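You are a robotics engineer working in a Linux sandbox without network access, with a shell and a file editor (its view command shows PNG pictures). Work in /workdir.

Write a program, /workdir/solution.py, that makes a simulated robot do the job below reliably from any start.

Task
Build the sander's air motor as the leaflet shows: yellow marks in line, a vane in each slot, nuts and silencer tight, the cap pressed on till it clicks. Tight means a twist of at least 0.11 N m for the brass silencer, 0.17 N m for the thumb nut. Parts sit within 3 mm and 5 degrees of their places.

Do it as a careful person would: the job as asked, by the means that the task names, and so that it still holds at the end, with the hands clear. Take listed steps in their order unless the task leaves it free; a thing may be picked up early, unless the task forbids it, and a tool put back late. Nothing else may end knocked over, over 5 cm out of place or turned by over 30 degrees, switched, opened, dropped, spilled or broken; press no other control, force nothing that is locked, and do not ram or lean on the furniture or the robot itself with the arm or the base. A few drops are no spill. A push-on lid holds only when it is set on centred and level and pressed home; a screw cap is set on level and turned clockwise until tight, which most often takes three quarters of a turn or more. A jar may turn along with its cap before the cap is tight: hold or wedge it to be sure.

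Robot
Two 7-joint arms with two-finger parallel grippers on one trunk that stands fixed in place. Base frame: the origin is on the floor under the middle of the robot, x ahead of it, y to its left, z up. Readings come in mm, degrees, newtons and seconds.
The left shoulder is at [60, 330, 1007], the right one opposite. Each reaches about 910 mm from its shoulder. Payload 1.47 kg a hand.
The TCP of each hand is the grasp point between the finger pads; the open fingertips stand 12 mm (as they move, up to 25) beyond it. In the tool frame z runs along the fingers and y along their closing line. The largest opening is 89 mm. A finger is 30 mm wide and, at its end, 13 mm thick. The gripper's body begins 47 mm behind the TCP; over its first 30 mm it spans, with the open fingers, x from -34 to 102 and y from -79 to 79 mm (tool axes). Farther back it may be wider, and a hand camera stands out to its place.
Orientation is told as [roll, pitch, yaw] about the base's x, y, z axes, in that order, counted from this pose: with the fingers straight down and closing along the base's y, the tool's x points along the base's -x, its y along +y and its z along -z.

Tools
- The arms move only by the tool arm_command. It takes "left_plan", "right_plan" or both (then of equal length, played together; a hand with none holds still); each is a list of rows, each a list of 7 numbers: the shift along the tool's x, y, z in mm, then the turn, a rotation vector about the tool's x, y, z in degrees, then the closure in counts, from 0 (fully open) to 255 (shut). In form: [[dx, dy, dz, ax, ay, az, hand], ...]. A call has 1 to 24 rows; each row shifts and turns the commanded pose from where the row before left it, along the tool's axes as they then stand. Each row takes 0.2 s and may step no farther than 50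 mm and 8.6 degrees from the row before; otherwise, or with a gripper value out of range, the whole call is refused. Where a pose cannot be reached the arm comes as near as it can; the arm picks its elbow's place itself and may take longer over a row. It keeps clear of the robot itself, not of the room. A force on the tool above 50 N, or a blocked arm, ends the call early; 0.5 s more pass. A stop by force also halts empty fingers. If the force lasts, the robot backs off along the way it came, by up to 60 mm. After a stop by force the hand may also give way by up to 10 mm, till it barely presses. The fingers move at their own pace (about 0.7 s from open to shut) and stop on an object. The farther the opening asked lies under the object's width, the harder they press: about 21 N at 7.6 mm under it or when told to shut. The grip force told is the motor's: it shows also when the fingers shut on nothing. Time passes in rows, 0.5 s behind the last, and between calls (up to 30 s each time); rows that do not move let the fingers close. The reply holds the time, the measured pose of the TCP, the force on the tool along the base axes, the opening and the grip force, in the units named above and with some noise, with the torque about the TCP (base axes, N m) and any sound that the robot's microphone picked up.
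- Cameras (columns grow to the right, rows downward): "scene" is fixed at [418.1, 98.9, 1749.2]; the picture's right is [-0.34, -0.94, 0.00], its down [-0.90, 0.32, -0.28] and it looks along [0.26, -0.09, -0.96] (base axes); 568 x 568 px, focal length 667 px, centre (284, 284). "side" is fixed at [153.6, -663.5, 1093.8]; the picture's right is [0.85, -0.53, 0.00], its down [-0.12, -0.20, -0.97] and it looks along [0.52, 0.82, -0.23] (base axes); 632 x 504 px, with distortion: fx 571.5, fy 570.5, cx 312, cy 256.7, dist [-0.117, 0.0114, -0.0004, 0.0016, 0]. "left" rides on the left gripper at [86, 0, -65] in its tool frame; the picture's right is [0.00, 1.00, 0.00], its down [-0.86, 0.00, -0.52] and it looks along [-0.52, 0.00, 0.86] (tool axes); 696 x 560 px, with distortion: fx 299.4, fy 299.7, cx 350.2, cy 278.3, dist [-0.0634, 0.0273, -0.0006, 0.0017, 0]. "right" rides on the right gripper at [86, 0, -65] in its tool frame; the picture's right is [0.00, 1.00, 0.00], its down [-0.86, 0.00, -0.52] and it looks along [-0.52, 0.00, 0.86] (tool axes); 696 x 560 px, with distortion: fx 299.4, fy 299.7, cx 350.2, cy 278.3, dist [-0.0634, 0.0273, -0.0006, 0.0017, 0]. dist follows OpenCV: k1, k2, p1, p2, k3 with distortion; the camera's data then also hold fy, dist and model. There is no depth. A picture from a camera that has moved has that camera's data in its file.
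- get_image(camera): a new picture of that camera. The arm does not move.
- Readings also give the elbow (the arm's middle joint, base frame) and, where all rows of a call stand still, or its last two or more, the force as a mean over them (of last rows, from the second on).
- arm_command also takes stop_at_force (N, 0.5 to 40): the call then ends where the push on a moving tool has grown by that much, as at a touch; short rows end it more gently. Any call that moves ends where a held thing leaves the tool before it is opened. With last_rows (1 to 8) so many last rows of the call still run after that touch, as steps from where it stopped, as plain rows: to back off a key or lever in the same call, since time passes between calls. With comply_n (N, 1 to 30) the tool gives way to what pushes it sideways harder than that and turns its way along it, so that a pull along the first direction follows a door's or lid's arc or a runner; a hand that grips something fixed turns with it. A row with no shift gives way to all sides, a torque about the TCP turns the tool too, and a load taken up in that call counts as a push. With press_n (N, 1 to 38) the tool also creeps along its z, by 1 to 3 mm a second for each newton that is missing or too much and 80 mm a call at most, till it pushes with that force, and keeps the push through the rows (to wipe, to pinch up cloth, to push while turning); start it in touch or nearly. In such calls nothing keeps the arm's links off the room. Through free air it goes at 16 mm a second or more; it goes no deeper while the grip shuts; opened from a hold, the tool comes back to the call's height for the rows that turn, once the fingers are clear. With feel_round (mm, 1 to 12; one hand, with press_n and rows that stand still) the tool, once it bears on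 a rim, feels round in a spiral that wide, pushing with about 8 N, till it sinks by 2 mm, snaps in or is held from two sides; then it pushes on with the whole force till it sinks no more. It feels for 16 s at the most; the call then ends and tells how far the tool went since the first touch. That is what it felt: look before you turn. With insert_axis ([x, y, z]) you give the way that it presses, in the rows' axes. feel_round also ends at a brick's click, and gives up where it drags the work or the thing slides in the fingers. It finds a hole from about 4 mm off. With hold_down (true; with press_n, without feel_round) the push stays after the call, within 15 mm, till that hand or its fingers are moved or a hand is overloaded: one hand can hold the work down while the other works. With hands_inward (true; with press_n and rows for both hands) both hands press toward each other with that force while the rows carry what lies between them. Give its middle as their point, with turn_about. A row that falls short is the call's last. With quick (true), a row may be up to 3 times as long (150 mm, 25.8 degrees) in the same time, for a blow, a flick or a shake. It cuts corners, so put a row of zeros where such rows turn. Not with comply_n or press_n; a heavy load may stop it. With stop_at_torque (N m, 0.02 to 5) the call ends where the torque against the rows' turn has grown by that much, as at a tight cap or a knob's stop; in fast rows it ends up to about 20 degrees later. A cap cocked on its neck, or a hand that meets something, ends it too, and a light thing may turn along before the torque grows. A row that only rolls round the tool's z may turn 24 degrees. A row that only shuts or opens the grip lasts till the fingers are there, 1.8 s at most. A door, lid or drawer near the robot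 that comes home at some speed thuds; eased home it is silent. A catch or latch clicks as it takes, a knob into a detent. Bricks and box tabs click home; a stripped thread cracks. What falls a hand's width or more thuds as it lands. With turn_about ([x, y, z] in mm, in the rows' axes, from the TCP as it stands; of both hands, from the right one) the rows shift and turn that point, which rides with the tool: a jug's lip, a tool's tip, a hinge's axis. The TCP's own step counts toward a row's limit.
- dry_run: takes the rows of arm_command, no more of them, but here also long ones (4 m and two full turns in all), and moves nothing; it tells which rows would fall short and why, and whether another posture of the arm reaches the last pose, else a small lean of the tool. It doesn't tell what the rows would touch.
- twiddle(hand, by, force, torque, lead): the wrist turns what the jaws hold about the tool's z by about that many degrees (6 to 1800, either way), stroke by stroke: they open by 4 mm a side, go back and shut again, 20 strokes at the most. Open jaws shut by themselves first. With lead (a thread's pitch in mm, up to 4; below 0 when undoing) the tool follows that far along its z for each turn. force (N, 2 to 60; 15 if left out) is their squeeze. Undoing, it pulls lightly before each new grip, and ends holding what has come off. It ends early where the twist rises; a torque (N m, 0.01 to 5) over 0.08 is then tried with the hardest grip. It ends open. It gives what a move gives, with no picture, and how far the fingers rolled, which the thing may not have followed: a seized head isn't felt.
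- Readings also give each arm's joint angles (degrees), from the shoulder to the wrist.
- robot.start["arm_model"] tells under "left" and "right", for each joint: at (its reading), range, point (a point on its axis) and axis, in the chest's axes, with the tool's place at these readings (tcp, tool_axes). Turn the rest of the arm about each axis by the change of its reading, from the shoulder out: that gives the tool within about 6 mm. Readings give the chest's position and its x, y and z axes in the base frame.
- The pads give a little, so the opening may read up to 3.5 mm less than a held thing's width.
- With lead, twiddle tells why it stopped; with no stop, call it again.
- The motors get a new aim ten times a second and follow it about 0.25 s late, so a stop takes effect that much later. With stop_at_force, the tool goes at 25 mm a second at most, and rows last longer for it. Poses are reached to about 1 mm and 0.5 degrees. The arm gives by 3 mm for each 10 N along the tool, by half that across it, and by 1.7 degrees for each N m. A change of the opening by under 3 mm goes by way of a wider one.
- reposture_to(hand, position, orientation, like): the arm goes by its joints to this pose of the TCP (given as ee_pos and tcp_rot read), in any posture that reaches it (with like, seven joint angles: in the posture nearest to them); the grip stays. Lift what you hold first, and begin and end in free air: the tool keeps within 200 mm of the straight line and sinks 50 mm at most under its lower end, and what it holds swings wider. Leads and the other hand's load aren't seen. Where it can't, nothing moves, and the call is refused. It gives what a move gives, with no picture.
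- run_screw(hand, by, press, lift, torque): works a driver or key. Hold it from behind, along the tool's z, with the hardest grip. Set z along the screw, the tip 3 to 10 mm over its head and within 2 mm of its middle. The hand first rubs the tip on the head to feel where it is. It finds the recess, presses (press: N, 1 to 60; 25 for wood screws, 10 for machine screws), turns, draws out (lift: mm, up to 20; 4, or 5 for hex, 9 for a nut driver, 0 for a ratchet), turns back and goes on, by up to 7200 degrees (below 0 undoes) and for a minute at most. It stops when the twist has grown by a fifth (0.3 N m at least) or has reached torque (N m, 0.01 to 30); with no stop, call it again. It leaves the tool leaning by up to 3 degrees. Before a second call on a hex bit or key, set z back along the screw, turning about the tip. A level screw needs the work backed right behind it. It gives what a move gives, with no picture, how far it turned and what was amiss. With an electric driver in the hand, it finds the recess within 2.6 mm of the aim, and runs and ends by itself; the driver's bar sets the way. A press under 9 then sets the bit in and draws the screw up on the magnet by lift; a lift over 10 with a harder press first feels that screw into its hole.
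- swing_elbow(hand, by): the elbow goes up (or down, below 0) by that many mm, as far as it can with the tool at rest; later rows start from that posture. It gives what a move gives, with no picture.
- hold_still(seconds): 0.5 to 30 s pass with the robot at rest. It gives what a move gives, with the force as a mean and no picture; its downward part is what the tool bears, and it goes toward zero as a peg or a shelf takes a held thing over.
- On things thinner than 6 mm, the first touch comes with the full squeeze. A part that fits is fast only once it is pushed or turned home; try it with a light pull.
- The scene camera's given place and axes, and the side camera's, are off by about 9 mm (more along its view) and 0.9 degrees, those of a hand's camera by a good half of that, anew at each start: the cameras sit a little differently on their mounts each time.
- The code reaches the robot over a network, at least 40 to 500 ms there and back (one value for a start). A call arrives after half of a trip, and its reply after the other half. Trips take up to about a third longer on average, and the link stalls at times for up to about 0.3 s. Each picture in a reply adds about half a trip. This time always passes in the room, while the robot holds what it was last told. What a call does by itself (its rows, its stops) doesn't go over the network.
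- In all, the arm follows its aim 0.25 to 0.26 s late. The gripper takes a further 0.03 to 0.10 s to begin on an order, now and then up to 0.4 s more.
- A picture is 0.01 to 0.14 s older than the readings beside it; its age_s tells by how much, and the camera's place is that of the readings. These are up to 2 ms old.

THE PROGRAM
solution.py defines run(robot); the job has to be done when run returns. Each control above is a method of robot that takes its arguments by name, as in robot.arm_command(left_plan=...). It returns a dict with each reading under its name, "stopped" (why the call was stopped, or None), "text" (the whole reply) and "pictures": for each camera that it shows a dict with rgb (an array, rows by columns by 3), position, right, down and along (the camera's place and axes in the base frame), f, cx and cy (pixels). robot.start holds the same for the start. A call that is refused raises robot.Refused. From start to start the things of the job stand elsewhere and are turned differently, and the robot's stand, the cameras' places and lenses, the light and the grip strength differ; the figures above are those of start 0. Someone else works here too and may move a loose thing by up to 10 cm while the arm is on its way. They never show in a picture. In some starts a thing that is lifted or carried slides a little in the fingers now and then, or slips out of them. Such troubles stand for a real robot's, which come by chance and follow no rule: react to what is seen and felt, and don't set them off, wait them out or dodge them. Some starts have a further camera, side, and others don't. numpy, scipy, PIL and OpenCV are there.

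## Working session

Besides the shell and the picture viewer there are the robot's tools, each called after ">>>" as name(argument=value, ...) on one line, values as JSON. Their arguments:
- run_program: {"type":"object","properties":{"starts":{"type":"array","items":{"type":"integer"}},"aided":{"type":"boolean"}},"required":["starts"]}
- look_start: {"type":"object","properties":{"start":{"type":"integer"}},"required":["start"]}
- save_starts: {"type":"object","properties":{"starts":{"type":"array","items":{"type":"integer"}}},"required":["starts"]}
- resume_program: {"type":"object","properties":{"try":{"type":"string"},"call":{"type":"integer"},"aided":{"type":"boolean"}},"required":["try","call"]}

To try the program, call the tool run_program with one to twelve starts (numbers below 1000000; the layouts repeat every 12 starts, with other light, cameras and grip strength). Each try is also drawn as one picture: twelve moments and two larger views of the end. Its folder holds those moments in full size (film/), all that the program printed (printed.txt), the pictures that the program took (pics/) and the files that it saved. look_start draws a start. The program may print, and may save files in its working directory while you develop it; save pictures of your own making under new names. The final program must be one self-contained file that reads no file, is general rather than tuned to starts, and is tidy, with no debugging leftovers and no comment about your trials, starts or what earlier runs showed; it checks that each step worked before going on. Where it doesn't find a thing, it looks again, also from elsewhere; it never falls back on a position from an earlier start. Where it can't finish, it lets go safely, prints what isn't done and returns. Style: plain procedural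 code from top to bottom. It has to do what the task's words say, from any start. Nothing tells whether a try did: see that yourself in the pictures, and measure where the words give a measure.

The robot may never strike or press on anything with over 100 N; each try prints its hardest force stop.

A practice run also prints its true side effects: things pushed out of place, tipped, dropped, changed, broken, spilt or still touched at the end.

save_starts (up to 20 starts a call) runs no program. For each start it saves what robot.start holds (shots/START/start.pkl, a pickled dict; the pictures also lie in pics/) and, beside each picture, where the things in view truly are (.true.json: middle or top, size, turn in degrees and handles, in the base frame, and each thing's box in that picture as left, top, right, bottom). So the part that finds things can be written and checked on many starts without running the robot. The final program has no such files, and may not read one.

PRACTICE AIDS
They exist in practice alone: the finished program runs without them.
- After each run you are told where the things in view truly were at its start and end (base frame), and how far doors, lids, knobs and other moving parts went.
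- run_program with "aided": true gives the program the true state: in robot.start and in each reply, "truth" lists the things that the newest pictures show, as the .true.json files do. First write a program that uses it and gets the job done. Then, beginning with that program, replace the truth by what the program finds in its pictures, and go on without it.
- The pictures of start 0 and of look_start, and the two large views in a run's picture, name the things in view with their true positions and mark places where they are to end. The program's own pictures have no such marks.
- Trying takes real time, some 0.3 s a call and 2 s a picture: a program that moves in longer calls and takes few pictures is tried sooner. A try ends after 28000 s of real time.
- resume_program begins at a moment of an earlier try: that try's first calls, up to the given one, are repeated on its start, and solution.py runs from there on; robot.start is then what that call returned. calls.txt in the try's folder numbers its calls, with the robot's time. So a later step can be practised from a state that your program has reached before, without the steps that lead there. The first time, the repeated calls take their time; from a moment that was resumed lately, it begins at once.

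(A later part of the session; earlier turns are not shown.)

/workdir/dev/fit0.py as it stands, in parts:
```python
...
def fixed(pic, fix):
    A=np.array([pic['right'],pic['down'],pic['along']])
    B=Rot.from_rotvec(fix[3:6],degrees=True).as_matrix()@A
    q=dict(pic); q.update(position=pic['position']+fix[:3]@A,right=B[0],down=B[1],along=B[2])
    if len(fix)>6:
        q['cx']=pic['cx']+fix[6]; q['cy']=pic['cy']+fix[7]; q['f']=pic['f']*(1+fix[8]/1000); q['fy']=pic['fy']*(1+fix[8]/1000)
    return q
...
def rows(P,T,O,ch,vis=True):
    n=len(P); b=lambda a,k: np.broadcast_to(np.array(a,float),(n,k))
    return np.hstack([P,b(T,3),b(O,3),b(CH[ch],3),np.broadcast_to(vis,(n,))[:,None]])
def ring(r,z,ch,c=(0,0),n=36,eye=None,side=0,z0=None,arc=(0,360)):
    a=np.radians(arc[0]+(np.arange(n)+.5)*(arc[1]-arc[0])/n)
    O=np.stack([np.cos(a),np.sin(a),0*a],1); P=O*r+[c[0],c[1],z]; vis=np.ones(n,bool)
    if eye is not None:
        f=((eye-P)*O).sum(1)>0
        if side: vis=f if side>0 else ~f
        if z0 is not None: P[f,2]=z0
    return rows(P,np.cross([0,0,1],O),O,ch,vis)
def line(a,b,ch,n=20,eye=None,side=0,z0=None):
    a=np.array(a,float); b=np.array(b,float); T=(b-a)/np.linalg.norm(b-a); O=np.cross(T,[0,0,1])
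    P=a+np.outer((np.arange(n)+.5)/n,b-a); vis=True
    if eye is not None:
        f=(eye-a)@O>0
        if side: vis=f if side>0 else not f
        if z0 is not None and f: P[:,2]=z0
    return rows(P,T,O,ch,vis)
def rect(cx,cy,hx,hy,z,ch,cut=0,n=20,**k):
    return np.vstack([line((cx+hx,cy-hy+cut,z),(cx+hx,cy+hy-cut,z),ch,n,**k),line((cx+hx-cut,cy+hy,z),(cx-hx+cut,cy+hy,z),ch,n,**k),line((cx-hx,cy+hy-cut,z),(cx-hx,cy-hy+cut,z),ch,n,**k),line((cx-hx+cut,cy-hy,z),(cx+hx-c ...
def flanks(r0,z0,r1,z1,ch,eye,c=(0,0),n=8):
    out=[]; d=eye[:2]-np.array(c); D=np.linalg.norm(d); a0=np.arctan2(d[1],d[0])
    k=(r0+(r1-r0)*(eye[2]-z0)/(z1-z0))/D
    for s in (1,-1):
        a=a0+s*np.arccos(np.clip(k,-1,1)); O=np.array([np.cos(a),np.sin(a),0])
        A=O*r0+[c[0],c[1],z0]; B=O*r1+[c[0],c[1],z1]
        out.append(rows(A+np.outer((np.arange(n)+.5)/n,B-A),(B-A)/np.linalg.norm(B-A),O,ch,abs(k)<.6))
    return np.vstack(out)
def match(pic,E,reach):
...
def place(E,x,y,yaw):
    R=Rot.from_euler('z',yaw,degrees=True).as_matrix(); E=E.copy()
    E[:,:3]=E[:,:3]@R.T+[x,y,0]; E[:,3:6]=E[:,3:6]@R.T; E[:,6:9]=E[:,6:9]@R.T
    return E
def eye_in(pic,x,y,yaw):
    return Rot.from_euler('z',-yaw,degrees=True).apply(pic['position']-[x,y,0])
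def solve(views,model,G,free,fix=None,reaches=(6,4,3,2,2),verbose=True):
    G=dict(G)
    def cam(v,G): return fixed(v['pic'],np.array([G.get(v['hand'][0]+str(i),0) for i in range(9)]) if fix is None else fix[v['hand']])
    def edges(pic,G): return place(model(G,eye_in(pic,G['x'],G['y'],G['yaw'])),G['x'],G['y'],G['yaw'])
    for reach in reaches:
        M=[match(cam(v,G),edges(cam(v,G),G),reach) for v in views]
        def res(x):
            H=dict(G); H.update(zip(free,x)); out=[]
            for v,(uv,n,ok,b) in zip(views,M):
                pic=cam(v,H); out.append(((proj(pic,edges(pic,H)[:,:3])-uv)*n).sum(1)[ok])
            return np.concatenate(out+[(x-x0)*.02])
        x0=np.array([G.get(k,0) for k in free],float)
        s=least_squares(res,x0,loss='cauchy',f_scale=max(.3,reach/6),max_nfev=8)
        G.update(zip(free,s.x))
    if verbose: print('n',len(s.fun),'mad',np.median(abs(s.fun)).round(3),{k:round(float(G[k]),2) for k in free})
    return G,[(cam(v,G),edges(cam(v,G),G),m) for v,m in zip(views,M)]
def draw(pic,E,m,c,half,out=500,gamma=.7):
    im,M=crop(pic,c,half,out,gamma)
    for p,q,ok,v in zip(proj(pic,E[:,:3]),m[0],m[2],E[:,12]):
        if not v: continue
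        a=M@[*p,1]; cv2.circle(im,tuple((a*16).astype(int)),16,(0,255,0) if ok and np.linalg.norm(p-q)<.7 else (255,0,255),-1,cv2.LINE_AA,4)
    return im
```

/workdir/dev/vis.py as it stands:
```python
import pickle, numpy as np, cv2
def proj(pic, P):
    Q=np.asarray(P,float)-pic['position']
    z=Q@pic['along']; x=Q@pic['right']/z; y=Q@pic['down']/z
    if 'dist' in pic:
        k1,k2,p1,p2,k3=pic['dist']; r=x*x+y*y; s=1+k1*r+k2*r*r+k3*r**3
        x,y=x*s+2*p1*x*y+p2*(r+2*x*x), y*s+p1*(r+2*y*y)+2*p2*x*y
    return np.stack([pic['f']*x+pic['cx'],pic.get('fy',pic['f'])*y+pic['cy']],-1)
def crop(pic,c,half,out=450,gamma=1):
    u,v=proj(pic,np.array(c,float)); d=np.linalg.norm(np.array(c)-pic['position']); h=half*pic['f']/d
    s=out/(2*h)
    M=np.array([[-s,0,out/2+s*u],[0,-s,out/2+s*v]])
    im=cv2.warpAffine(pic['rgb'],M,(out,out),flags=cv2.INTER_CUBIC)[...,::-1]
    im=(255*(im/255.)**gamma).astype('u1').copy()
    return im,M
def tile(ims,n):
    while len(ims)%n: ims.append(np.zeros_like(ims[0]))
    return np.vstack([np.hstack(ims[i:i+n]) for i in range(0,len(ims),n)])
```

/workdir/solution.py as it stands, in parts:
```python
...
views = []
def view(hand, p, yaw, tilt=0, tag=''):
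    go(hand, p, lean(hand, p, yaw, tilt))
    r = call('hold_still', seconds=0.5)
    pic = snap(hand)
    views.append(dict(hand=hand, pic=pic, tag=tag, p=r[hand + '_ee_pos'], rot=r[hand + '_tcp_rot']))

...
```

View /workdir/view/a.png

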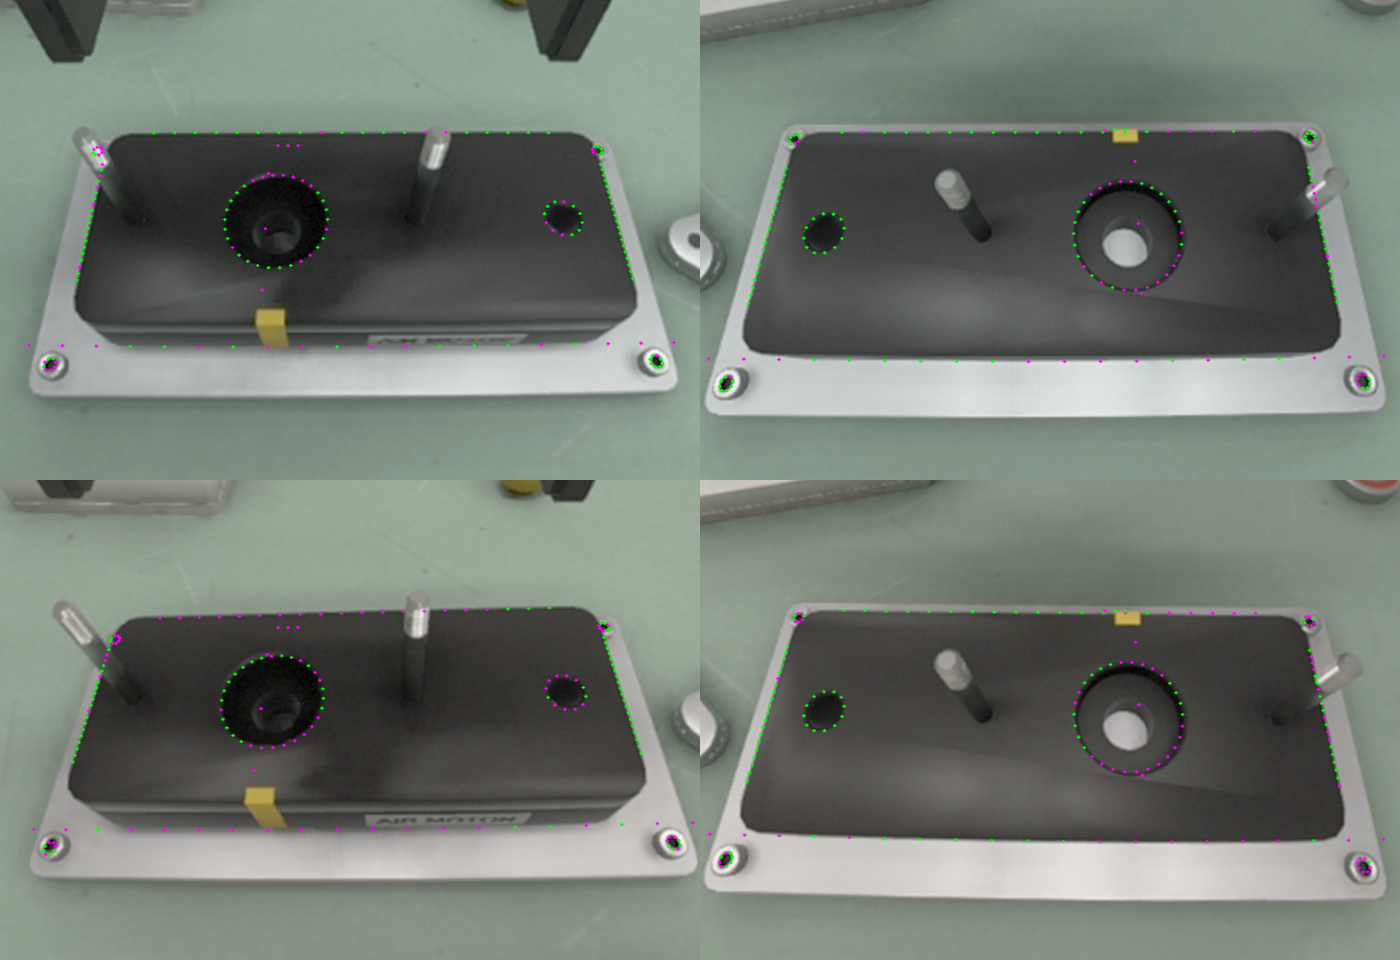

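```bash
cd /workdir && python3 - <<'EOF'
s=open('dev/fit0.py').read()
a=s.index('def solve('); b=s.index('def draw(')
s=s[:a]+'''def solve(views,model,G,free,fix=None,reaches=(6,4,3,2,2),verbose=True):
    G=dict(G)
    def ckeys(v): return [v.get('key',v['hand'][0])+str(i) for i in range(9)]
    def cam(v,G): return fixed(v['pic'],np.array([G.get(k,0) for k in ckeys(v)]) if fix is None else fix[v['hand']])
    def pk(v): return [k+v.get('obj','') for k in ('x','y','yaw')]
    def edges(v,pic,G):
        p=[G[k] for k in pk(v)]; E=place(model(G,eye_in(pic,*p)),*p); E[:,2]+=G.get('z'+v.get('obj',''),0); return E
    allc={k for v in views for k in ckeys(v)}
    for reach in reaches:
        J=[];R=[];D=[]
        for v in views:
            pic=cam(v,G); E=edges(v,pic,G); m=match(pic,E,reach); uv,n,ok,b=m; D.append((pic,E,m))
            r=((proj(pic,E[:,:3])-uv)*n).sum(1); j=np.zeros((len(r),len(free)))
            for i,k in enumerate(free):
                H=dict(G); H[k]=G.get(k,0)+1e-4
                if k in ckeys(v): j[:,i]=(((proj(cam(v,H),E[:,:3])-uv)*n).sum(1)-r)*1e4
                elif k not in allc: j[:,i]=(((proj(pic,edges(v,pic,H)[:,:3])-uv)*n).sum(1)-r)*1e4
            J.append(j[ok]); R.append(r[ok])
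        J=np.vstack(J); R=np.concatenate(R); J[abs(J)>200]=0; d=np.zeros(len(free))
        for it in range(10):
            w=1/(1+((R+J@d)/max(.3,reach/5))**2)
            d=-np.linalg.solve((J.T*w)@J+.05*np.eye(len(d)),(J.T*w)@R)
        for k,x in zip(free,d): G[k]=G.get(k,0)+x
    if verbose: print('n',len(R),'mad',np.median(abs(R+J@d)).round(3),' '.join(f'{k}={G[k]:.2f}' for k in free))
    return G,D
'''+s[b:]
s=s.replace("np.cross([0,0,1],O)","O[:,[1,0,2]]*[-1,1,0]").replace("np.cross(T,[0,0,1])","np.array([T[1],-T[0],0])")
open('dev/fit0.py','w').write(s)
EOF
cat > dev/t3.py <<'EOF'
from fit0 import *
V=[v for v in pickle.load(open('runs/005_start0/views.pkl','rb')) if v['tag']=='housing']
fix=pickle.load(open('dev/fix1.pkl','rb'))
def housing(G,eye):
    E=[rect(0,G['cy'],G['bx'],G['by'],G['bz'],'dark',12,eye=eye,side=-1),
       rect(0,G['cy'],G['px'],G['py'],G['pz'],'bright',8,eye=eye,side=-1),
       rect(0,G['cy'],G['px2'],G['py2'],G['pz2'],'bright',8,eye=eye,side=1),
       ring(G['rp'],G['bz2'],'dark',n=30), ring(G['rq'],G['bz2'],'dark',c=(G['qx'],G['qy']),n=12),
       rect(G['mx'],G['my'],G['mhx'],G['mhy'],G['mz'],'yellow',1,3,eye=eye,side=-1)]
    for a in (1,-1):
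        for b in (1,-1): E.append(ring(G['sr'],G['sz'],'dark',c=(a*G['sx'],G['cy']+b*G['sy']),n=8))
    E=np.vstack(E)
    Q=E[:,:3]+(eye-E[:,:3])*((778-E[:,2])/(eye[2]-E[:,2]))[:,None]
    E[:,12]*=(E[:,2]>770)|(abs(Q[:,0])>35.5)|(abs(Q[:,1]+25.5)>87)
    return E
G=dict(x=679.5,y=59.6,yaw=0,cy=-25.5,bx=33.7,by=85.5,bz=778.5,bz2=778.5,px=48.5,py=106,pz=750,px2=48.5,py2=106,pz2=749,rp=16.5,rq=6,qx=0,qy=-93,mx=-32,my=0,mhx=2.3,mhy=4.3,mz=778.5,sr=2,sx=40.7,sy=98.5,sz=755.5)
geo=['cy','bx','by','bz','bz2','px','py','pz','px2','py2','pz2','rp','rq','qx','qy','mx','my','mhx','mhy','mz','sr','sx','sy','sz']
for h in fix:
    for i in range(6): G[h[0]+str(i)]=fix[h][i]
ims=[]
for h in ('left','right'):
    W=[v for v in V if v['hand']==h]; cams=[h[0]+str(i) for i in range(6)]
    H,D=solve(W,housing,G,['x','y','yaw']+geo+cams,reaches=(5,4,3,2,2,2))
    for pic,E,m in D:
        r=((proj(pic,E[:,:3])-m[0])*m[1]).sum(1)[m[2]]; print(np.median(abs(r)).round(2),end=' ')
    print()
    solve(W,housing,H,['x','y','yaw']+geo+cams+[h[0]+str(i) for i in (6,7,8)],reaches=(2,2,2))
    pickle.dump(H,open(f'dev/H{h}.pkl','wb'))
    for v in W:
        K,_=solve([v],housing,H,['x','y','yaw','z'],reaches=(3,2,2),verbose=False)
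        print(np.round([K['x']-H['x'],K['y']-H['y'],K['z'],K['yaw']-H['yaw']],2),end=' ')
    print()
EOF
export OMP_NUM_THREADS=1; time python3 dev/t3.py
```

```text
n 1701 mad 0.17 x=679.10 y=59.34 yaw=0.11 cy=-25.46 bx=33.82 by=85.78 bz=777.39 bz2=777.15 px=49.38 py=107.28 pz=749.95 px2=49.33 py2=106.00 pz2=748.46 rp=16.57 rq=6.24 qx=0.06 qy=-93.53 mx=-31.90 my=0.54 mhx=2.25 mhy=4.14 mz=778.13 sr=2.06 sx=40.88 sy=98.92 sz=754.34 l0=-1.46 l1=1.64 l2=-12.53 l3=0.10 l4=0.10 l5=-0.09
0.15 0.18 0.28 0.17 0.19 0.16 0.2 0.09 0.22 0.12 0.17 
n 1712 mad 0.169 x=679.08 y=59.27 yaw=0.10 cy=-25.37 bx=33.77 by=85.68 bz=777.48 bz2=777.34 px=49.27 py=107.08 pz=750.16 px2=49.24 py2=106.00 pz2=748.64 rp=16.53 rq=6.21 qx=0.06 qy=-93.36 mx=-31.90 my=0.58 mhx=2.27 mhy=4.16 mz=778.14 sr=2.03 sx=40.80 sy=98.74 sz=754.57 l0=-1.53 l1=1.53 l2=-12.83 l3=0.17 l4=0.13 l5=-0.11 l6=-0.28 l7=0.18 l8=2.37
[ 0.11 -0.11  0.01 -0.  ] [-0.06  0.16  0.03  0.06] [0.05 0.14 0.09 0.1 ] [ 0.09 -0.04 -0.15  0.06] [-0.08  0.07 -0.23 -0.03] [-0.02 -0.1   0.12  0.03] [ 0.22  0.04 -0.02 -0.04] [ 0.01 -0.01 -0.01 -0.  ] [-0.12 -0.15  0.34  0.  ] [-0.07  0.03 -0.15  0.  ] [-0.07  0.07  0.22 -0.02] 
n 1290 mad 0.168 x=679.98 y=60.15 yaw=-0.07 cy=-26.04 bx=33.79 by=85.78 bz=777.99 bz2=778.28 px=49.31 py=107.15 pz=750.89 px2=49.38 py2=106.00 pz2=748.71 rp=17.13 rq=6.15 qx=0.04 qy=-94.02 mx=-32.01 my=-0.06 mhx=2.17 mhy=4.19 mz=778.79 sr=2.00 sx=40.97 sy=99.06 sz=754.82 r0=-7.71 r1=-1.20 r2=1.03 r3=-0.46 r4=-0.30 r5=0.45
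0.12 0.21 0.09 0.2 0.16 0.16 0.17 0.17 0.17 
n 1309 mad 0.157 x=680.00 y=60.15 yaw=-0.07 cy=-26.01 bx=33.82 by=85.86 bz=777.83 bz2=778.27 px=49.43 py=107.39 pz=750.59 px2=49.49 py2=106.00 pz2=748.76 rp=17.13 rq=6.16 qx=0.04 qy=-94.00 mx=-32.04 my=-0.06 mhx=2.22 mhy=4.23 mz=778.63 sr=2.01 sx=41.02 sy=99.23 sz=754.62 r0=-7.78 r1=-1.31 r2=1.97 r3=-0.76 r4=-0.24 r5=0.45 r6=-0.43 r7=-1.69 r8=-4.52
[ 0.15 -0.06 -0.12  0.02] [-0.06 -0.08 -0.25  0.01] [ 0.03 -0.04 -0.08 -0.01] [-0.06  0.12 -0.09 -0.04] [ 0.04 -0.06 -0.15 -0.02] [0.08 0.   0.19 0.02] [-0.13 -0.03  0.1   0.  ] [0.04 0.01 0.28 0.03] [ 0.03  0.1  -0.07  0.01] 
real	0m21.784s
user	0m21.149s
sys	0m0.360s
```

```bash
cd /workdir && cat > dev/t4.py <<'EOF'
from fit0 import *
V=pickle.load(open('runs/005_start0/views.pkl','rb'))
fix={h:np.array([pickle.load(open(f'dev/H{h}.pkl','rb'))[h[0]+str(i)] for i in range(6)]) for h in ('left','right')}
pickle.dump(fix,open('dev/fix1.pkl','wb'))
ims=[]
def job(name,idx,model,G,free,half,z,show,reaches=(5,4,3,2,2,2)):
    print(name,end=': '); H,D=solve([V[i] for i in idx],model,G,free,fix,reaches)
    for k in show: ims.append(draw(*D[k],(H['x'],H['y'],z),half,380))
    return H
def stud(G,eye): return np.vstack([flanks(G['r'],G['h']-9,G['r'],G['h']-1,'bright',eye),ring(G['rt'],G['h'],'bright',n=16,eye=eye,side=-1)])
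for y in (106,14):
  for idx in (range(0,11),range(24,33)):
    job('stud',idx,stud,dict(x=682,y=y,yaw=0,r=3,rt=2.5,h=833),['x','y','r','rt','h'],25,830,[0] if idx[0]==0 else [],(8,6,4,3,2,2))
def bearing(G,eye): return np.vstack([ring(G['ro'],G['h'],'red'),ring(G['ri'],G['h'],'nred')])
job('bearing',[14,15,16,17,18],bearing,dict(x=556,y=184,yaw=0,ro=13,ri=9,h=750),['x','y','ro','ri','h'],22,750,[4])
def hull(R,r,L,z,ch,eye,z0=None,side=0):
    s=(R-r)/L; c=np.sqrt(1-s*s); a=np.degrees(np.arcsin(s)); k=dict(eye=eye,z0=z0,side=side)
    E=[line((R*c,R*s,z),(r*c,L+r*s,z),ch,8,**k),line((-r*c,L+r*s,z),(-R*c,R*s,z),ch,8,**k),line((-R*c,-R*s,z),(-r*c,-L-r*s,z),ch,8,**k),line((r*c,-L-r*s,z),(R*c,-R*s,z),ch,8,**k),
       ring(R,z,ch,n=6,arc=(-a,a),**k),ring(R,z,ch,n=6,arc=(180-a,180+a),**k),ring(r,z,ch,(0,L),6,arc=(a,180-a),**k),ring(r,z,ch,(0,-L),6,arc=(180+a,360-a),**k)]
    return np.vstack(E)
def cyl(G,eye): return np.vstack([hull(G['R'],G['r'],G['L'],G['h'],'blue',eye,G['h0']),ring(G['rb'],G['h'],'dark',(G['bx'],0)),ring(G['rh'],G['h'],'dark',(G['hx'],G['hy']),10),ring(G['rh'],G['h'],'dark',(G['hx'],-G['hy']),10),rect(G['mx'],0,G['mhx'],G['mhy'],G['h'],'yellow',1,3,eye=eye,side=-1)])
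job('cyl',[11,12,13,14,15],cyl,dict(x=684,y=273,yaw=-33,R=29.5,r=9,L=46,h=772,h0=740,rb=22.5,bx=0,rh=4,hx=0,hy=46,mx=-26,mhx=3,mhy=4),'x y yaw R r L h h0 rb bx rh hx hy mx mhx mhy'.split(),62,765,[1,3])
def plate(G,eye): return np.vstack([hull(G['R'],G['r'],G['L'],G['h'],'grey',eye,side=-1),ring(G['rb'],G['hb'],'dark',(G['bx'],0),eye=eye,side=1),ring(G['rh'],G['h'],'dark',(G['hx'],G['hy']),10),ring(G['rh'],G['h'],'dark',(G['hx'],-G['hy']),10),ring(G['rp'],G['hp'],'dark',(G['bx'],0))])
job('plate',[33,34,35,36,37],plate,dict(x=675,y=-140,yaw=-11,R=29.5,r=9,L=46,h=748,rb=8,hb=745,bx=0,rh=3.5,hx=0,hy=46,rp=17,hp=755),'x y yaw R r L h rb hb bx rh hx hy rp hp'.split(),62,750,[1,3])
def nut(G,eye): return np.vstack([ring(G['r'],G['h'],'brass',eye=eye,z0=G['h0']),ring(G['rh'],G['h2'],'dark',n=12),flanks(G['r'],747,G['r'],757,'brass',eye)])
job('nut',[37,38,39,40,41],nut,dict(x=780,y=-192,yaw=0,r=12.3,h=757,h0=746,rh=3.3,h2=758),'x y r h h0 rh h2'.split(),22,752,[1,2])
def cap(G,eye): return np.vstack([ring(G['r'],G['h'],'red',eye=eye,z0=G['h0'])])
job('cap',[38,39,40,41],cap,dict(x=724,y=-268,yaw=0,r=22.5,h=753,h0=741),'x y r h h0'.split(),32,750,[0])
def sil(G,eye): return np.vstack([ring(G['rt'],G['h'],'brass',n=20,eye=eye,side=-1),flanks(G['r0'],786,G['rt'],G['h'],'brass',eye),ring(G['r'],G['h0'],'brass',eye=eye,side=1),flanks(G['r'],775,G['r'],784,'brass',eye)])
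job('sil',[19,20,21,22,23],sil,dict(x=842,y=131,yaw=0,rt=7,h=806,r0=9,r=11.5,h0=774),'x y rt h r0 r h0'.split(),30,790,[0,1])
def rotor(G,eye):
    E=[]
    for k in range(5):
        e=np.vstack([line((9,-G['w'],G['h']),(19,-G['w'],G['h']),'dark',5),line((19,G['w'],G['h']),(9,G['w'],G['h']),'dark',5),line((G['ri'],1.5,G['h']),(G['ri'],-1.5,G['h']),'dark',2)]); E.append(place(e,0,0,72*k))
    return np.vstack(E+[flanks(G['r'],776,G['r'],800,'dark',eye),ring(G['r'],G['h0'],'dark',eye=eye,side=1)])
best=[]
for yaw in range(0,72,4):
    pic=fixed(V[21]['pic'],fix['left']); G=dict(x=847,y=190,yaw=yaw,w=2.3,h=803,ri=8,r=20,h0=772)
    best.append(match(pic,place(rotor(G,eye_in(pic,847,190,yaw)),847,190,yaw),1.5)[3].sum())
G['yaw']=4*int(np.argmax(best))
job('rotor',[19,20,21,22,23],rotor,G,'x y yaw w h ri r h0'.split(),32,795,[0,1,2])
def vane(G,eye):
    E=[rect(0,0,G['a'],G['b'],G['h'],'red',.5,4,eye=eye,side=-1)]
    C=np.array([[G['a'],G['b']],[-G['a'],G['b']],[-G['a'],-G['b']],[G['a'],-G['b']]]); d=-eye[:2]; q=C-eye[:2]; ang=np.arctan2(d[0]*q[:,1]-d[1]*q[:,0],q@d)
    for i,s in ((ang.argmax(),1),(ang.argmin(),-1)): E.append(rows(np.array([[*C[i],z] for z in np.arange(762,778,2)]),[0,0,1],[-d[1]*s,d[0]*s,0],'red'))
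    return np.vstack(E)
job('vane',[33,35,36,42,43,44],vane,dict(x=561,y=-128,yaw=12,a=6,b=1.8,h=779),'x y yaw a b h'.split(),22,770,[4])
cv2.imwrite('view/a.png',tile(ims,4))
EOF
export OMP_NUM_THREADS=1; time python3 dev/t4.py
```

```text
stud: n 66 mad 0.175 x=679.14 y=104.93 r=1.96 rt=1.78 h=833.36
stud: n 34 mad 0.234 x=680.34 y=104.83 r=1.86 rt=2.79 h=834.14
stud: n 112 mad 0.264 x=679.23 y=14.88 r=1.82 rt=2.10 h=826.79
stud: n 74 mad 0.193 x=680.59 y=14.69 r=2.44 rt=1.39 h=829.55
bearing: n 166 mad 0.094 x=555.36 y=183.97 ro=13.06 ri=9.06 h=749.47
cyl: n 404 mad 0.164 x=683.62 y=272.98 yaw=-33.18 R=29.27 r=9.77 L=44.93 h=771.65 h0=741.05 rb=24.07 bx=2.68 rh=4.19 hx=0.11 hy=45.09 mx=-25.33 mhx=2.90 mhy=4.06
plate: n 401 mad 0.195 x=674.56 y=-139.54 yaw=-11.57 R=29.28 r=9.87 L=44.79 h=750.43 rb=7.62 hb=744.88 bx=0.07 rh=3.18 hx=-0.10 hy=44.96 rp=16.69 hp=753.78
nut: n 182 mad 0.237 x=779.85 y=-192.22 r=11.94 h=757.59 h0=747.10 rh=3.65 h2=758.18
cap: n 87 mad 0.166 x=723.58 y=-267.61 r=22.31 h=752.86 h0=741.20
sil: n 135 mad 0.205 x=841.61 y=130.37 rt=6.37 h=805.46 r0=10.65 r=11.08 h0=772.46
rotor: n 345 mad 0.164 x=846.21 y=190.08 yaw=49.52 w=2.32 h=803.04 ri=7.35 r=19.92 h0=772.25
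vane: n 89 mad 0.147 x=561.11 y=-128.19 yaw=13.02 a=5.66 b=1.47 h=779.96
real	0m8.577s
user	0m8.238s
sys	0m0.353s
```

View /workdir/view/a.png

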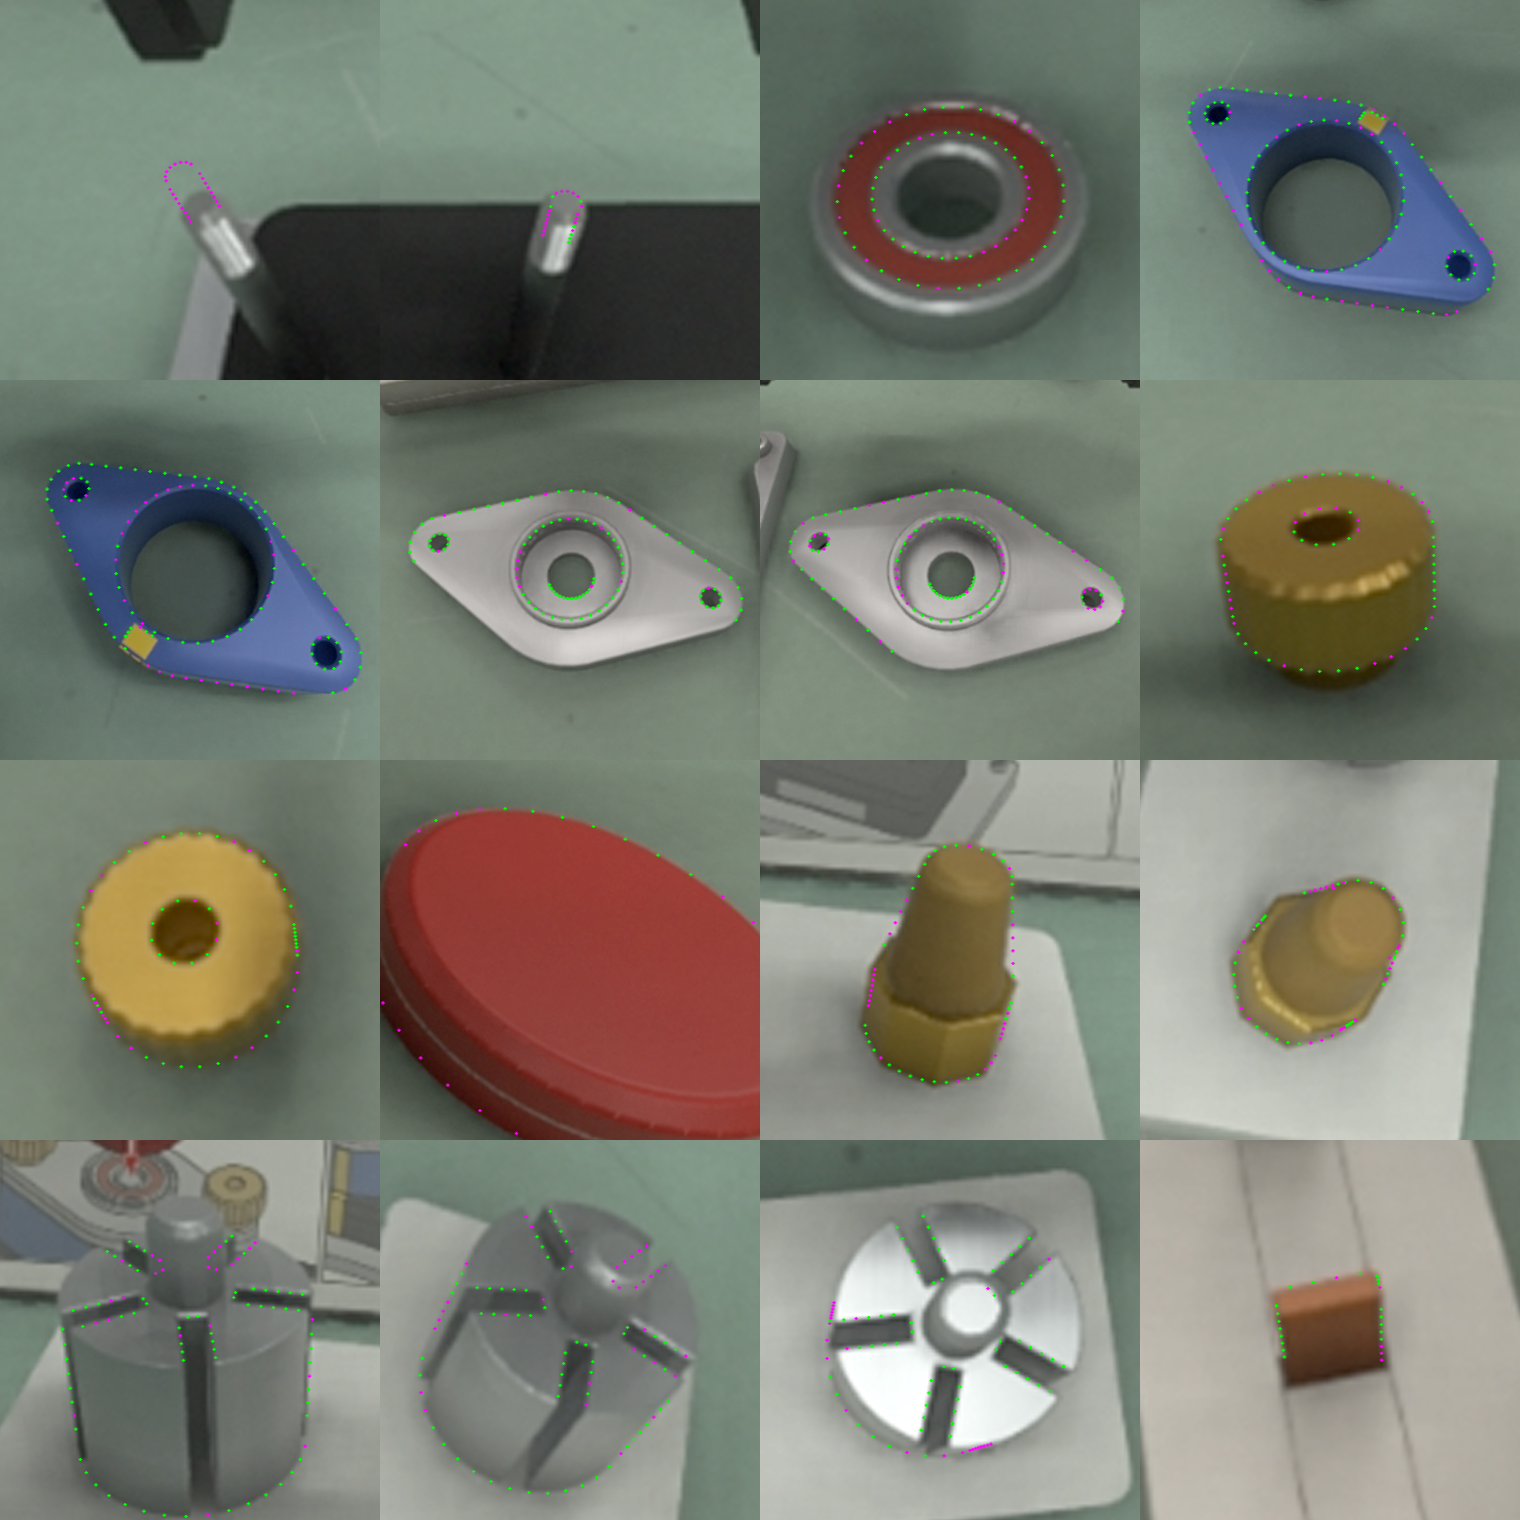

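```bash
cd /workdir
cat > dev/t5.py <<'EOF'
from vis import *
import json
np.set_printoptions(precision=2,suppress=True,linewidth=200)
acc={}
for s in range(12):
    d=pickle.load(open(f'shots/{s}/start.pkl','rb'))
    for cam in ('scene','left','right'):
        p=d['pictures'][cam]
        X,Y=np.meshgrid(np.arange(500,850,5.),np.arange(-350,350,5.)); uv=proj(p,np.stack([X,Y,X*0+740],-1)).astype('f4')
        c=cv2.remap(p['rgb'],uv,None,1).reshape(-1,3).astype(float); c=c[c.sum(1)>120]; t=np.median(c,0)
        if cam=='scene' or s<4: print(s,cam,t,t/t[1],end=' | ')
        for th in json.load(open(f'shots/{s}/pics/000_{cam}.true.json'))['things']:
            if cam!='scene': continue
            l,u,r,b=th['box']; px=p['rgb'][max(u,0):b+1,max(l,0):r+1].reshape(-1,3).astype(float)/t
            if not len(px): continue
            f=np.log(px+.05); U=f[:,0]-f[:,1]; Vv=f[:,2]-f[:,1]
            k=np.hypot(U,Vv); sel=k>np.percentile(k,75)
            acc.setdefault(th['name'],[]).append([np.median(U[sel]),np.median(Vv[sel]),np.median(f[sel,1])])
print()
for k,v in acc.items(): print(k,np.min(v,0),np.median(v,0),np.max(v,0))
EOF
python3 dev/t5.py
```

```text
0 scene [ 96. 116. 101.] [0.83 1.   0.87] | 0 left [ 94. 115.  99.] [0.82 1.   0.86] | 0 right [ 96. 111.  93.] [0.86 1.   0.84] | 1 scene [119. 130. 104.] [0.92 1.   0.8 ] | Traceback (most recent call last):
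  File "/workdir/dev/t5.py", line 14, in <module>
    l,u,r,b=th['box']; px=p['rgb'][max(u,0):b+1,max(l,0):r+1].reshape(-1,3).astype(float)/t
            ~~^^^^^^^
KeyError: 'box'
```

```bash
cd /workdir && sed -i "s/if cam!='scene': continue/if cam!='scene' or 'box' not in th: continue/" dev/t5.py && python3 dev/t5.py
```

```text
0 scene [ 96. 116. 101.] [0.83 1.   0.87] | 0 left [ 94. 115.  99.] [0.82 1.   0.86] | 0 right [ 96. 111.  93.] [0.86 1.   0.84] | 1 scene [119. 130. 104.] [0.92 1.   0.8 ] | 1 left [124. 145. 119.] [0.86 1.   0.82] | 1 right [108. 124.  99.] [0.87 1.   0.8 ] | 2 scene [103. 130. 120.] [0.79 1.   0.92] | 2 left [119. 144. 129.] [0.83 1.   0.9 ] | 2 right [100. 124. 112.] [0.81 1.   0.9 ] | 3 scene [109. 120. 100.] [0.91 1.   0.83] | 3 left [ 99. 111.  92.] [0.89 1.   0.83] | 3 right [109. 121.  99.] [0.9  1.   0.82] | 4 scene [81. 97. 83.] [0.84 1.   0.86] | 5 scene [113. 137. 121.] [0.82 1.   0.88] | 6 scene [109. 124. 107.] [0.88 1.   0.86] | 7 scene [144. 148. 119.] [0.97 1.   0.8 ] | 8 scene [ 81.  114.  114.5] [0.71 1.   1.  ] | 9 scene [110. 124. 105.] [0.89 1.   0.85] | 10 scene [119. 140. 130.] [0.85 1.   0.93] | 11 scene [123. 145. 131.] [0.85 1.   0.9 ] | 
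ball bearing [ 0.32 -0.03 -1.29] [ 0.59  0.08 -0.59] [ 1.09  0.18 -0.3 ]
slotted rotor [ 0.14  0.1  -0.12] [0.16 0.12 0.07] [0.18 0.13 0.29]
motor cylinder [-0.18  0.64 -0.63] [-0.14  0.7  -0.52] [-0.09  0.75 -0.42]
rotor vane [ 0.45 -0.68 -1.64] [ 0.57 -0.23 -0.9 ] [ 0.83 -0.1  -0.17]
end plate [0.13 0.1  0.2 ] [0.16 0.13 0.43] [0.18 0.15 0.63]
thumb nut [ 0.3  -0.92 -0.38] [ 0.39 -0.77 -0.11] [ 0.42 -0.69  0.27]
dust cap [ 0.96  0.   -0.87] [ 1.06  0.04 -0.68] [ 1.16  0.07 -0.55]
brass silencer [ 0.4  -0.71 -0.68] [ 0.42 -0.61 -0.51] [ 0.44 -0.54 -0.36]
vane block [0.14 0.06 0.37] [0.17 0.08 0.4 ] [0.19 0.1  0.44]
rotor block [0.18 0.08 0.33] [0.18 0.08 0.33] [0.18 0.08 0.33]
```

```bash
cd /workdir && mkdir -p src && cat > src/a_head.py <<'EOF'
"""Builds the sander's air motor: bearing, rotor, cylinder, five vanes, end plate,
bearing, two thumb nuts, dust cap and silencer, in the leaflet's order.

Lengths are in mm, angles in degrees, forces in N. A pose is a 4 x 4 matrix. A part's
own frame has its origin in the middle of its foot and z up.
"""
import cv2
import numpy as np
from scipy.spatial.transform import Rotation

HANDS = ("left", "right")
OTHER = {"left": "right", "right": "left"}
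SIDE = {"left": 1, "right": -1}

# The housing's frame lies in its top face, on the motor's axis; the yellow mark is at -x.
BENCH_Z = 740.0
HOUSING_HEIGHT = 38.0
STUD_Y = (45.0, -45.0)
STUD_TOP = 51.0
PORT_Y = -93.8
VANE_PITCH = 38.3
VANE_RADIUS = 13.7

# What the program knows about the robot and the room; filled in as it goes.
state = {}


class Trouble(Exception):
    """A step could not be done."""


# ---------------------------------------------------------------- poses

def pose(place=(0, 0, 0), turn=(0, 0, 0)):
    """The pose with this origin and this rotation vector."""
    result = np.eye(4)
    result[:3, :3] = Rotation.from_rotvec(turn, degrees=True).as_matrix()
    result[:3, 3] = place
    return result


def upright(place, yaw=0.0):
    return pose(place, (0, 0, yaw))


def raised(frame, height):
    return pose((0, 0, height)) @ frame


def inverse(frame):
    return np.linalg.inv(frame)


def carry(frame, points):
    """Points of a frame, told in the frame that it stands in."""
    return np.asarray(points, float) @ frame[:3, :3].T + frame[:3, 3]


def turn_of(frame):
    return Rotation.from_matrix(frame[:3, :3]).as_rotvec(degrees=True)


def yaw_of(frame):
    return np.degrees(np.arctan2(frame[1, 0] - frame[0, 1], frame[0, 0] + frame[1, 1]))


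def tilt_of(frame):
    return np.degrees(np.arccos(np.clip(frame[2, 2], -1, 1)))


def gap(a, b):
    """The distance between two poses, seen from above."""
    return np.linalg.norm(a[:2, 3] - b[:2, 3])


def wrap(angle, period=360.0):
    return (angle + period / 2) % period - period / 2


FINGERS_DOWN = pose(turn=(0, 180, 0))

EOF
cat > src/b_spot.py <<'EOF'

# ---------------------------------------------------------------- pictures

def camera_pose(picture):
    result = np.eye(4)
    result[:3] = np.transpose([picture[key] for key in ("right", "down", "along", "position")])
    result[:3, :3] = Rotation.from_matrix(result[:3, :3]).as_matrix()
    return result


def pixels(view, points):
    """Where points of the base frame lie in a view."""
    local = (points - view["eye"][:3, 3]) @ view["eye"][:3, :3]
    depth = np.maximum(local[..., 2], 1.0)
    x, y = np.clip(local[..., 0] / depth, -2, 2), np.clip(local[..., 1] / depth, -2, 2)
    k1, k2, p1, p2, k3 = view.get("dist", np.zeros(5))
    r = x * x + y * y
    scale = 1 + r * (k1 + r * (k2 + r * k3))
    u = x * scale + 2 * p1 * x * y + p2 * (r + 2 * x * x)
    v = y * scale + 2 * p2 * x * y + p1 * (r + 2 * y * y)
    return np.stack([view["f"] * u + view["cx"], view.get("fy", view["f"]) * v + view["cy"]], -1)


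def colours(view, places, method=cv2.INTER_LINEAR):
    """A view's colours at a two-dimensional array of pixel places."""
    return cv2.remap(view["image"], places.astype(np.float32), None, method)


def from_above(view, xs, ys, z):
    """The level plane at height z as a view shows it; rows run along x, columns along y."""
    x, y = np.meshgrid(xs, ys, indexing="ij")
    return colours(view, pixels(view, np.stack([x, y, np.full_like(x, z)], -1)))


def white_balance(view):
    """Channel gains that give the bench mat, which fills most of a view, its true green."""
    found = from_above(view, np.arange(500, 850, 5.0), np.arange(-350, 350, 5.0), BENCH_Z).reshape(-1, 3)
    found = found[found.sum(1) > 120]
    return (np.array([102, 120, 106.5]) / np.median(found, 0)).astype(np.float32)


def ramp(value, zero, one):
    return np.clip((value - zero) / (one - zero), 0, 1)


def materials(image):
    """How much each pixel looks like each material, from 0 to 1."""
    level = np.log(np.maximum(image, 0) + 6)
    red, blue = level[..., 0] - level[..., 1], level[..., 2] - level[..., 1]
    light = level.mean(-1) - np.log(115.0)
    seen = ramp(light, -2.4, -1.8)
    grey = ramp(np.hypot(red, blue + 0.01), 0.14, 0.07)
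    return {
        "mat": ramp(np.hypot(red + 0.16, blue + 0.11), 0.14, 0.07) * ramp(light, -1.2, -0.8),
        "grey": grey * ramp(light, -0.9, -0.5),
        "white": grey * ramp(light, -0.2, 0.1),
        "dark": ramp(light, -0.15, -0.5) * ramp(np.hypot(red, blue), 0.5, 0.3) * ramp(light, -2.9, -2.7),
        "red": ramp(red, 0.5, 0.75) * ramp(blue, -0.45, -0.3) * seen,
        "reddish": ramp(red, 0.02, 0.2) * ramp(red + 0.8 * blue, -0.02, 0.1) * seen,
        "brown": ramp(red, 0.08, 0.25) * ramp(blue, 0.02, -0.08) * seen,
        "brass": ramp(blue, -0.25, -0.45) * ramp(red, 0.7, 0.5) * ramp(red, -0.05, 0.05) * seen,
        "blue": ramp(blue, 0.2, 0.4) * seen,
    }


# ---------------------------------------------------------------- finding things by colour

def circle(radius, centre=(0, 0), count=24):
    angle = np.arange(count) * 2 * np.pi / count
    return np.stack([np.cos(angle), np.sin(angle)], 1) * radius + centre


def disc(radius, centre=(0, 0)):
    return np.vstack([circle(radius, centre, 12), circle(radius / 2, centre, 6)])


def box(half_x, half_y, centre=(0, 0), count=10):
    s = np.linspace(-1, 1, count)
    one = np.ones(count)
    sides = [(s, one), (s, -one), (one, s), (-one, s)]
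    return np.vstack([np.stack(side, 1) for side in sides]) * (half_x, half_y) + centre


def flange(grow=0.0):
    """Points and outward normals round the outline of the cylinder and the end plate."""
    slope = np.degrees(np.arcsin((29.35 - 9.85) / 45))
    points, normals = [], []
    for angle, share in [(7, 0), (19, 0), (45, 1), (75, 1)] + [(slope, s) for s in np.arange(0.08, 1, 0.14)]:
        normal = np.array([np.cos(np.radians(angle)), np.sin(np.radians(angle))])
        point = normal * (29.35 - 19.5 * share + grow) + (0, 45 * share)
        for mirror in ((1, 1), (-1, 1), (1, -1), (-1, -1)):
            points.append(point * mirror)
            normals.append(normal * mirror)
    return np.array(points), np.array(normals)


def pattern(kind):
    """A thing seen from above: its height, its period in yaw and its patches of material."""
    if kind == "bearing":
        return 10, 0, [("reddish", circle(11)), ("mat", circle(22)), ("not red", disc(4))]
    if kind == "cap":
        return 13, 0, [("red", disc(19)), ("mat", circle(29))]
    if kind == "nut":
        return 15, 0, [("brass", disc(9)[:12]), ("mat", circle(19))]
    if kind == "cylinder":
        return 32, 360, [("blue", flange(-3)[0]), ("not blue", flange(7)[0]),
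                         ("marked", disc(2, (-25.5, 0)))]
    if kind == "plate":
        return 10, 180, [("grey", flange(-3)[0]), ("mat", flange(6)[0])]
    if kind == "housing":
        return HOUSING_HEIGHT, 360, [("dark", box(29, 81, (0, -26))), ("not dark", box(42, 96, (0, -26))),
                                     ("marked", disc(2, (-32, 0)))]
    if kind == "vane block":
        return 20, 180, [("white", box(19, 95, count=20)), ("mat", box(31, 107, count=20))]
    return 32, 360, [("grey", box(27, 55)), ("not white", box(40, 68)), ("brass", disc(7, (0, -34)))]


def spot(view, kind, near=None, within=600.0, count=1):
    """The best matches for a thing in a view, as (score, pose), the best one first."""
    height, period, patches = pattern(kind)
    step, rim = 1.5, 125
    low, high = np.array([440.0, -480.0]), np.array([1000.0, 480.0])
    if near is not None:
        low, high = np.maximum(low, near[:2, 3] - within), np.minimum(high, near[:2, 3] + within)
    xs, ys = (np.arange(a - rim, b + rim, step) for a, b in zip(low, high))
    maps = materials(from_above(view, xs, ys, state["bench"] + height))
    maps["marked"] = 0.3 + 0.7 * maps["brass"]
    layers = [1 - maps[name[4:]] if name.startswith("not ") else maps[name] for name, _ in patches]
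    best, best_yaw = np.zeros((len(xs), len(ys))), np.zeros((len(xs), len(ys)))
    for yaw in np.arange(-period / 2, period / 2 + (period == 0), 5.0):
        score = 1.0
        for layer, (_, points) in zip(layers, patches):
            cells = np.rint(points @ upright((0, 0, 0), yaw)[:2, :2].T / step).astype(int)
            half = abs(cells).max()
            kernel = np.zeros((2 * half + 1, 2 * half + 1), np.float32)
            np.add.at(kernel, tuple((cells + half).T), 1 / len(cells))
            score = score * cv2.filter2D(layer.astype(np.float32), -1, kernel)
        best_yaw[score > best] = yaw
        best = np.maximum(best, score)
    x, y = np.meshgrid(xs, ys, indexing="ij")
    best = cv2.GaussianBlur(best, (0, 0), 1.0)
    best[(x < low[0]) | (x > high[0]) | (y < low[1]) | (y > high[1])] = 0
    found = []
    for _ in range(count):
        at = np.unravel_index(best.argmax(), best.shape)
        found.append((best[at], upright((x[at], y[at], state["bench"]), best_yaw[at])))
        best[np.hypot(x - x[at], y - y[at]) < 24] = 0
    return found

EOF
cat > dev/t6.py <<'EOF'
import sys,json,pickle,glob,time
exec(open('src/a_head.py').read()+open('src/b_spot.py').read())
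state['bench']=740.
N={'bearing':('ball bearing',2),'cap':('dust cap',1),'nut':('thumb nut',2),'cylinder':('motor cylinder',1),'plate':('end plate',1),'housing':(None,1),'vane block':('vane block',1),'rotor block':('rotor block',1)}
for s in map(int,sys.argv[1:]):
    d=pickle.load(open(f'shots/{s}/start.pkl','rb')); p=d['pictures']['scene']
    v=dict(p,eye=camera_pose(p),image=p['rgb'].astype('f4')); v['image']*=white_balance(v)
    T=[t for f in glob.glob(f'shots/{s}/pics/*.true.json') for t in json.load(open(f))['things']]
    r=[t for t in T if t['name']=='slotted rotor'][0]; q=[t for t in T if t['name']=='brass silencer'][0]
    T=[t for t in T if t['name']!='rotor block']+[dict(name='rotor block',centre=(np.array(r['centre'])*34+np.array(q['centre'])*26)/60,yaw=r['yaw'])]
    t0=time.time(); h=spot(v,'housing')[0][1]; off=h[:2,3]-[680,60]; out=f'{s:4d} off {off.round(0)} {yaw_of(h):.0f}'
    for k,(name,n) in N.items():
        F=spot(v,k,count=n+1); out+=f' |{k[:5]}'
        for sc,P in F[:n]:
            out+=f' {sc:.2f}'
            if name:
                e=min((np.linalg.norm(P[:2,3]-off-np.array(t['centre'][:2])),wrap(yaw_of(P)-t['yaw']-90,pattern(k)[1] or 1)) for t in T if t['name']==name)
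                if e[0]>9 or abs(e[1])>6: out+=f'(!{e[0]:.0f},{e[1]:.0f})'
        out+=f'/{F[n][0]:.2f}'
    print(out,f'{time.time()-t0:.0f}s')
EOF
export OMP_NUM_THREADS=1; python3 dev/t6.py 0 1 2 3 4 5 6 7 8 9 10 11
```

```text
   0 off [-2. 13.] 0 |beari 0.86 0.85/0.23 |cap 0.97/0.28 |nut 0.99 0.98/0.09 |cylin 0.81/0.23 |plate 0.98/0.54 |housi 0.93/0.37 |vane  0.98/0.60 |rotor 0.99/0.58 64s
   1 off [  1. -16.] 0 |beari 0.89 0.74/0.23 |cap 0.97/0.28 |nut 0.99 0.82/0.10 |cylin 0.72(!0,-7)/0.21 |plate 0.99/0.54 |housi 0.94/0.40 |vane  0.94/0.54 |rotor 0.95/0.46 59sTraceback (most recent call last):
  File "/workdir/dev/t6.py", line 17, in <module>
    e=min((np.linalg.norm(P[:2,3]-off-np.array(t['centre'][:2])),wrap(yaw_of(P)-t['yaw']-90,pattern(k)[1] or 1)) for t in T if t['name']==name)
ValueError: min() iterable argument is empty
```

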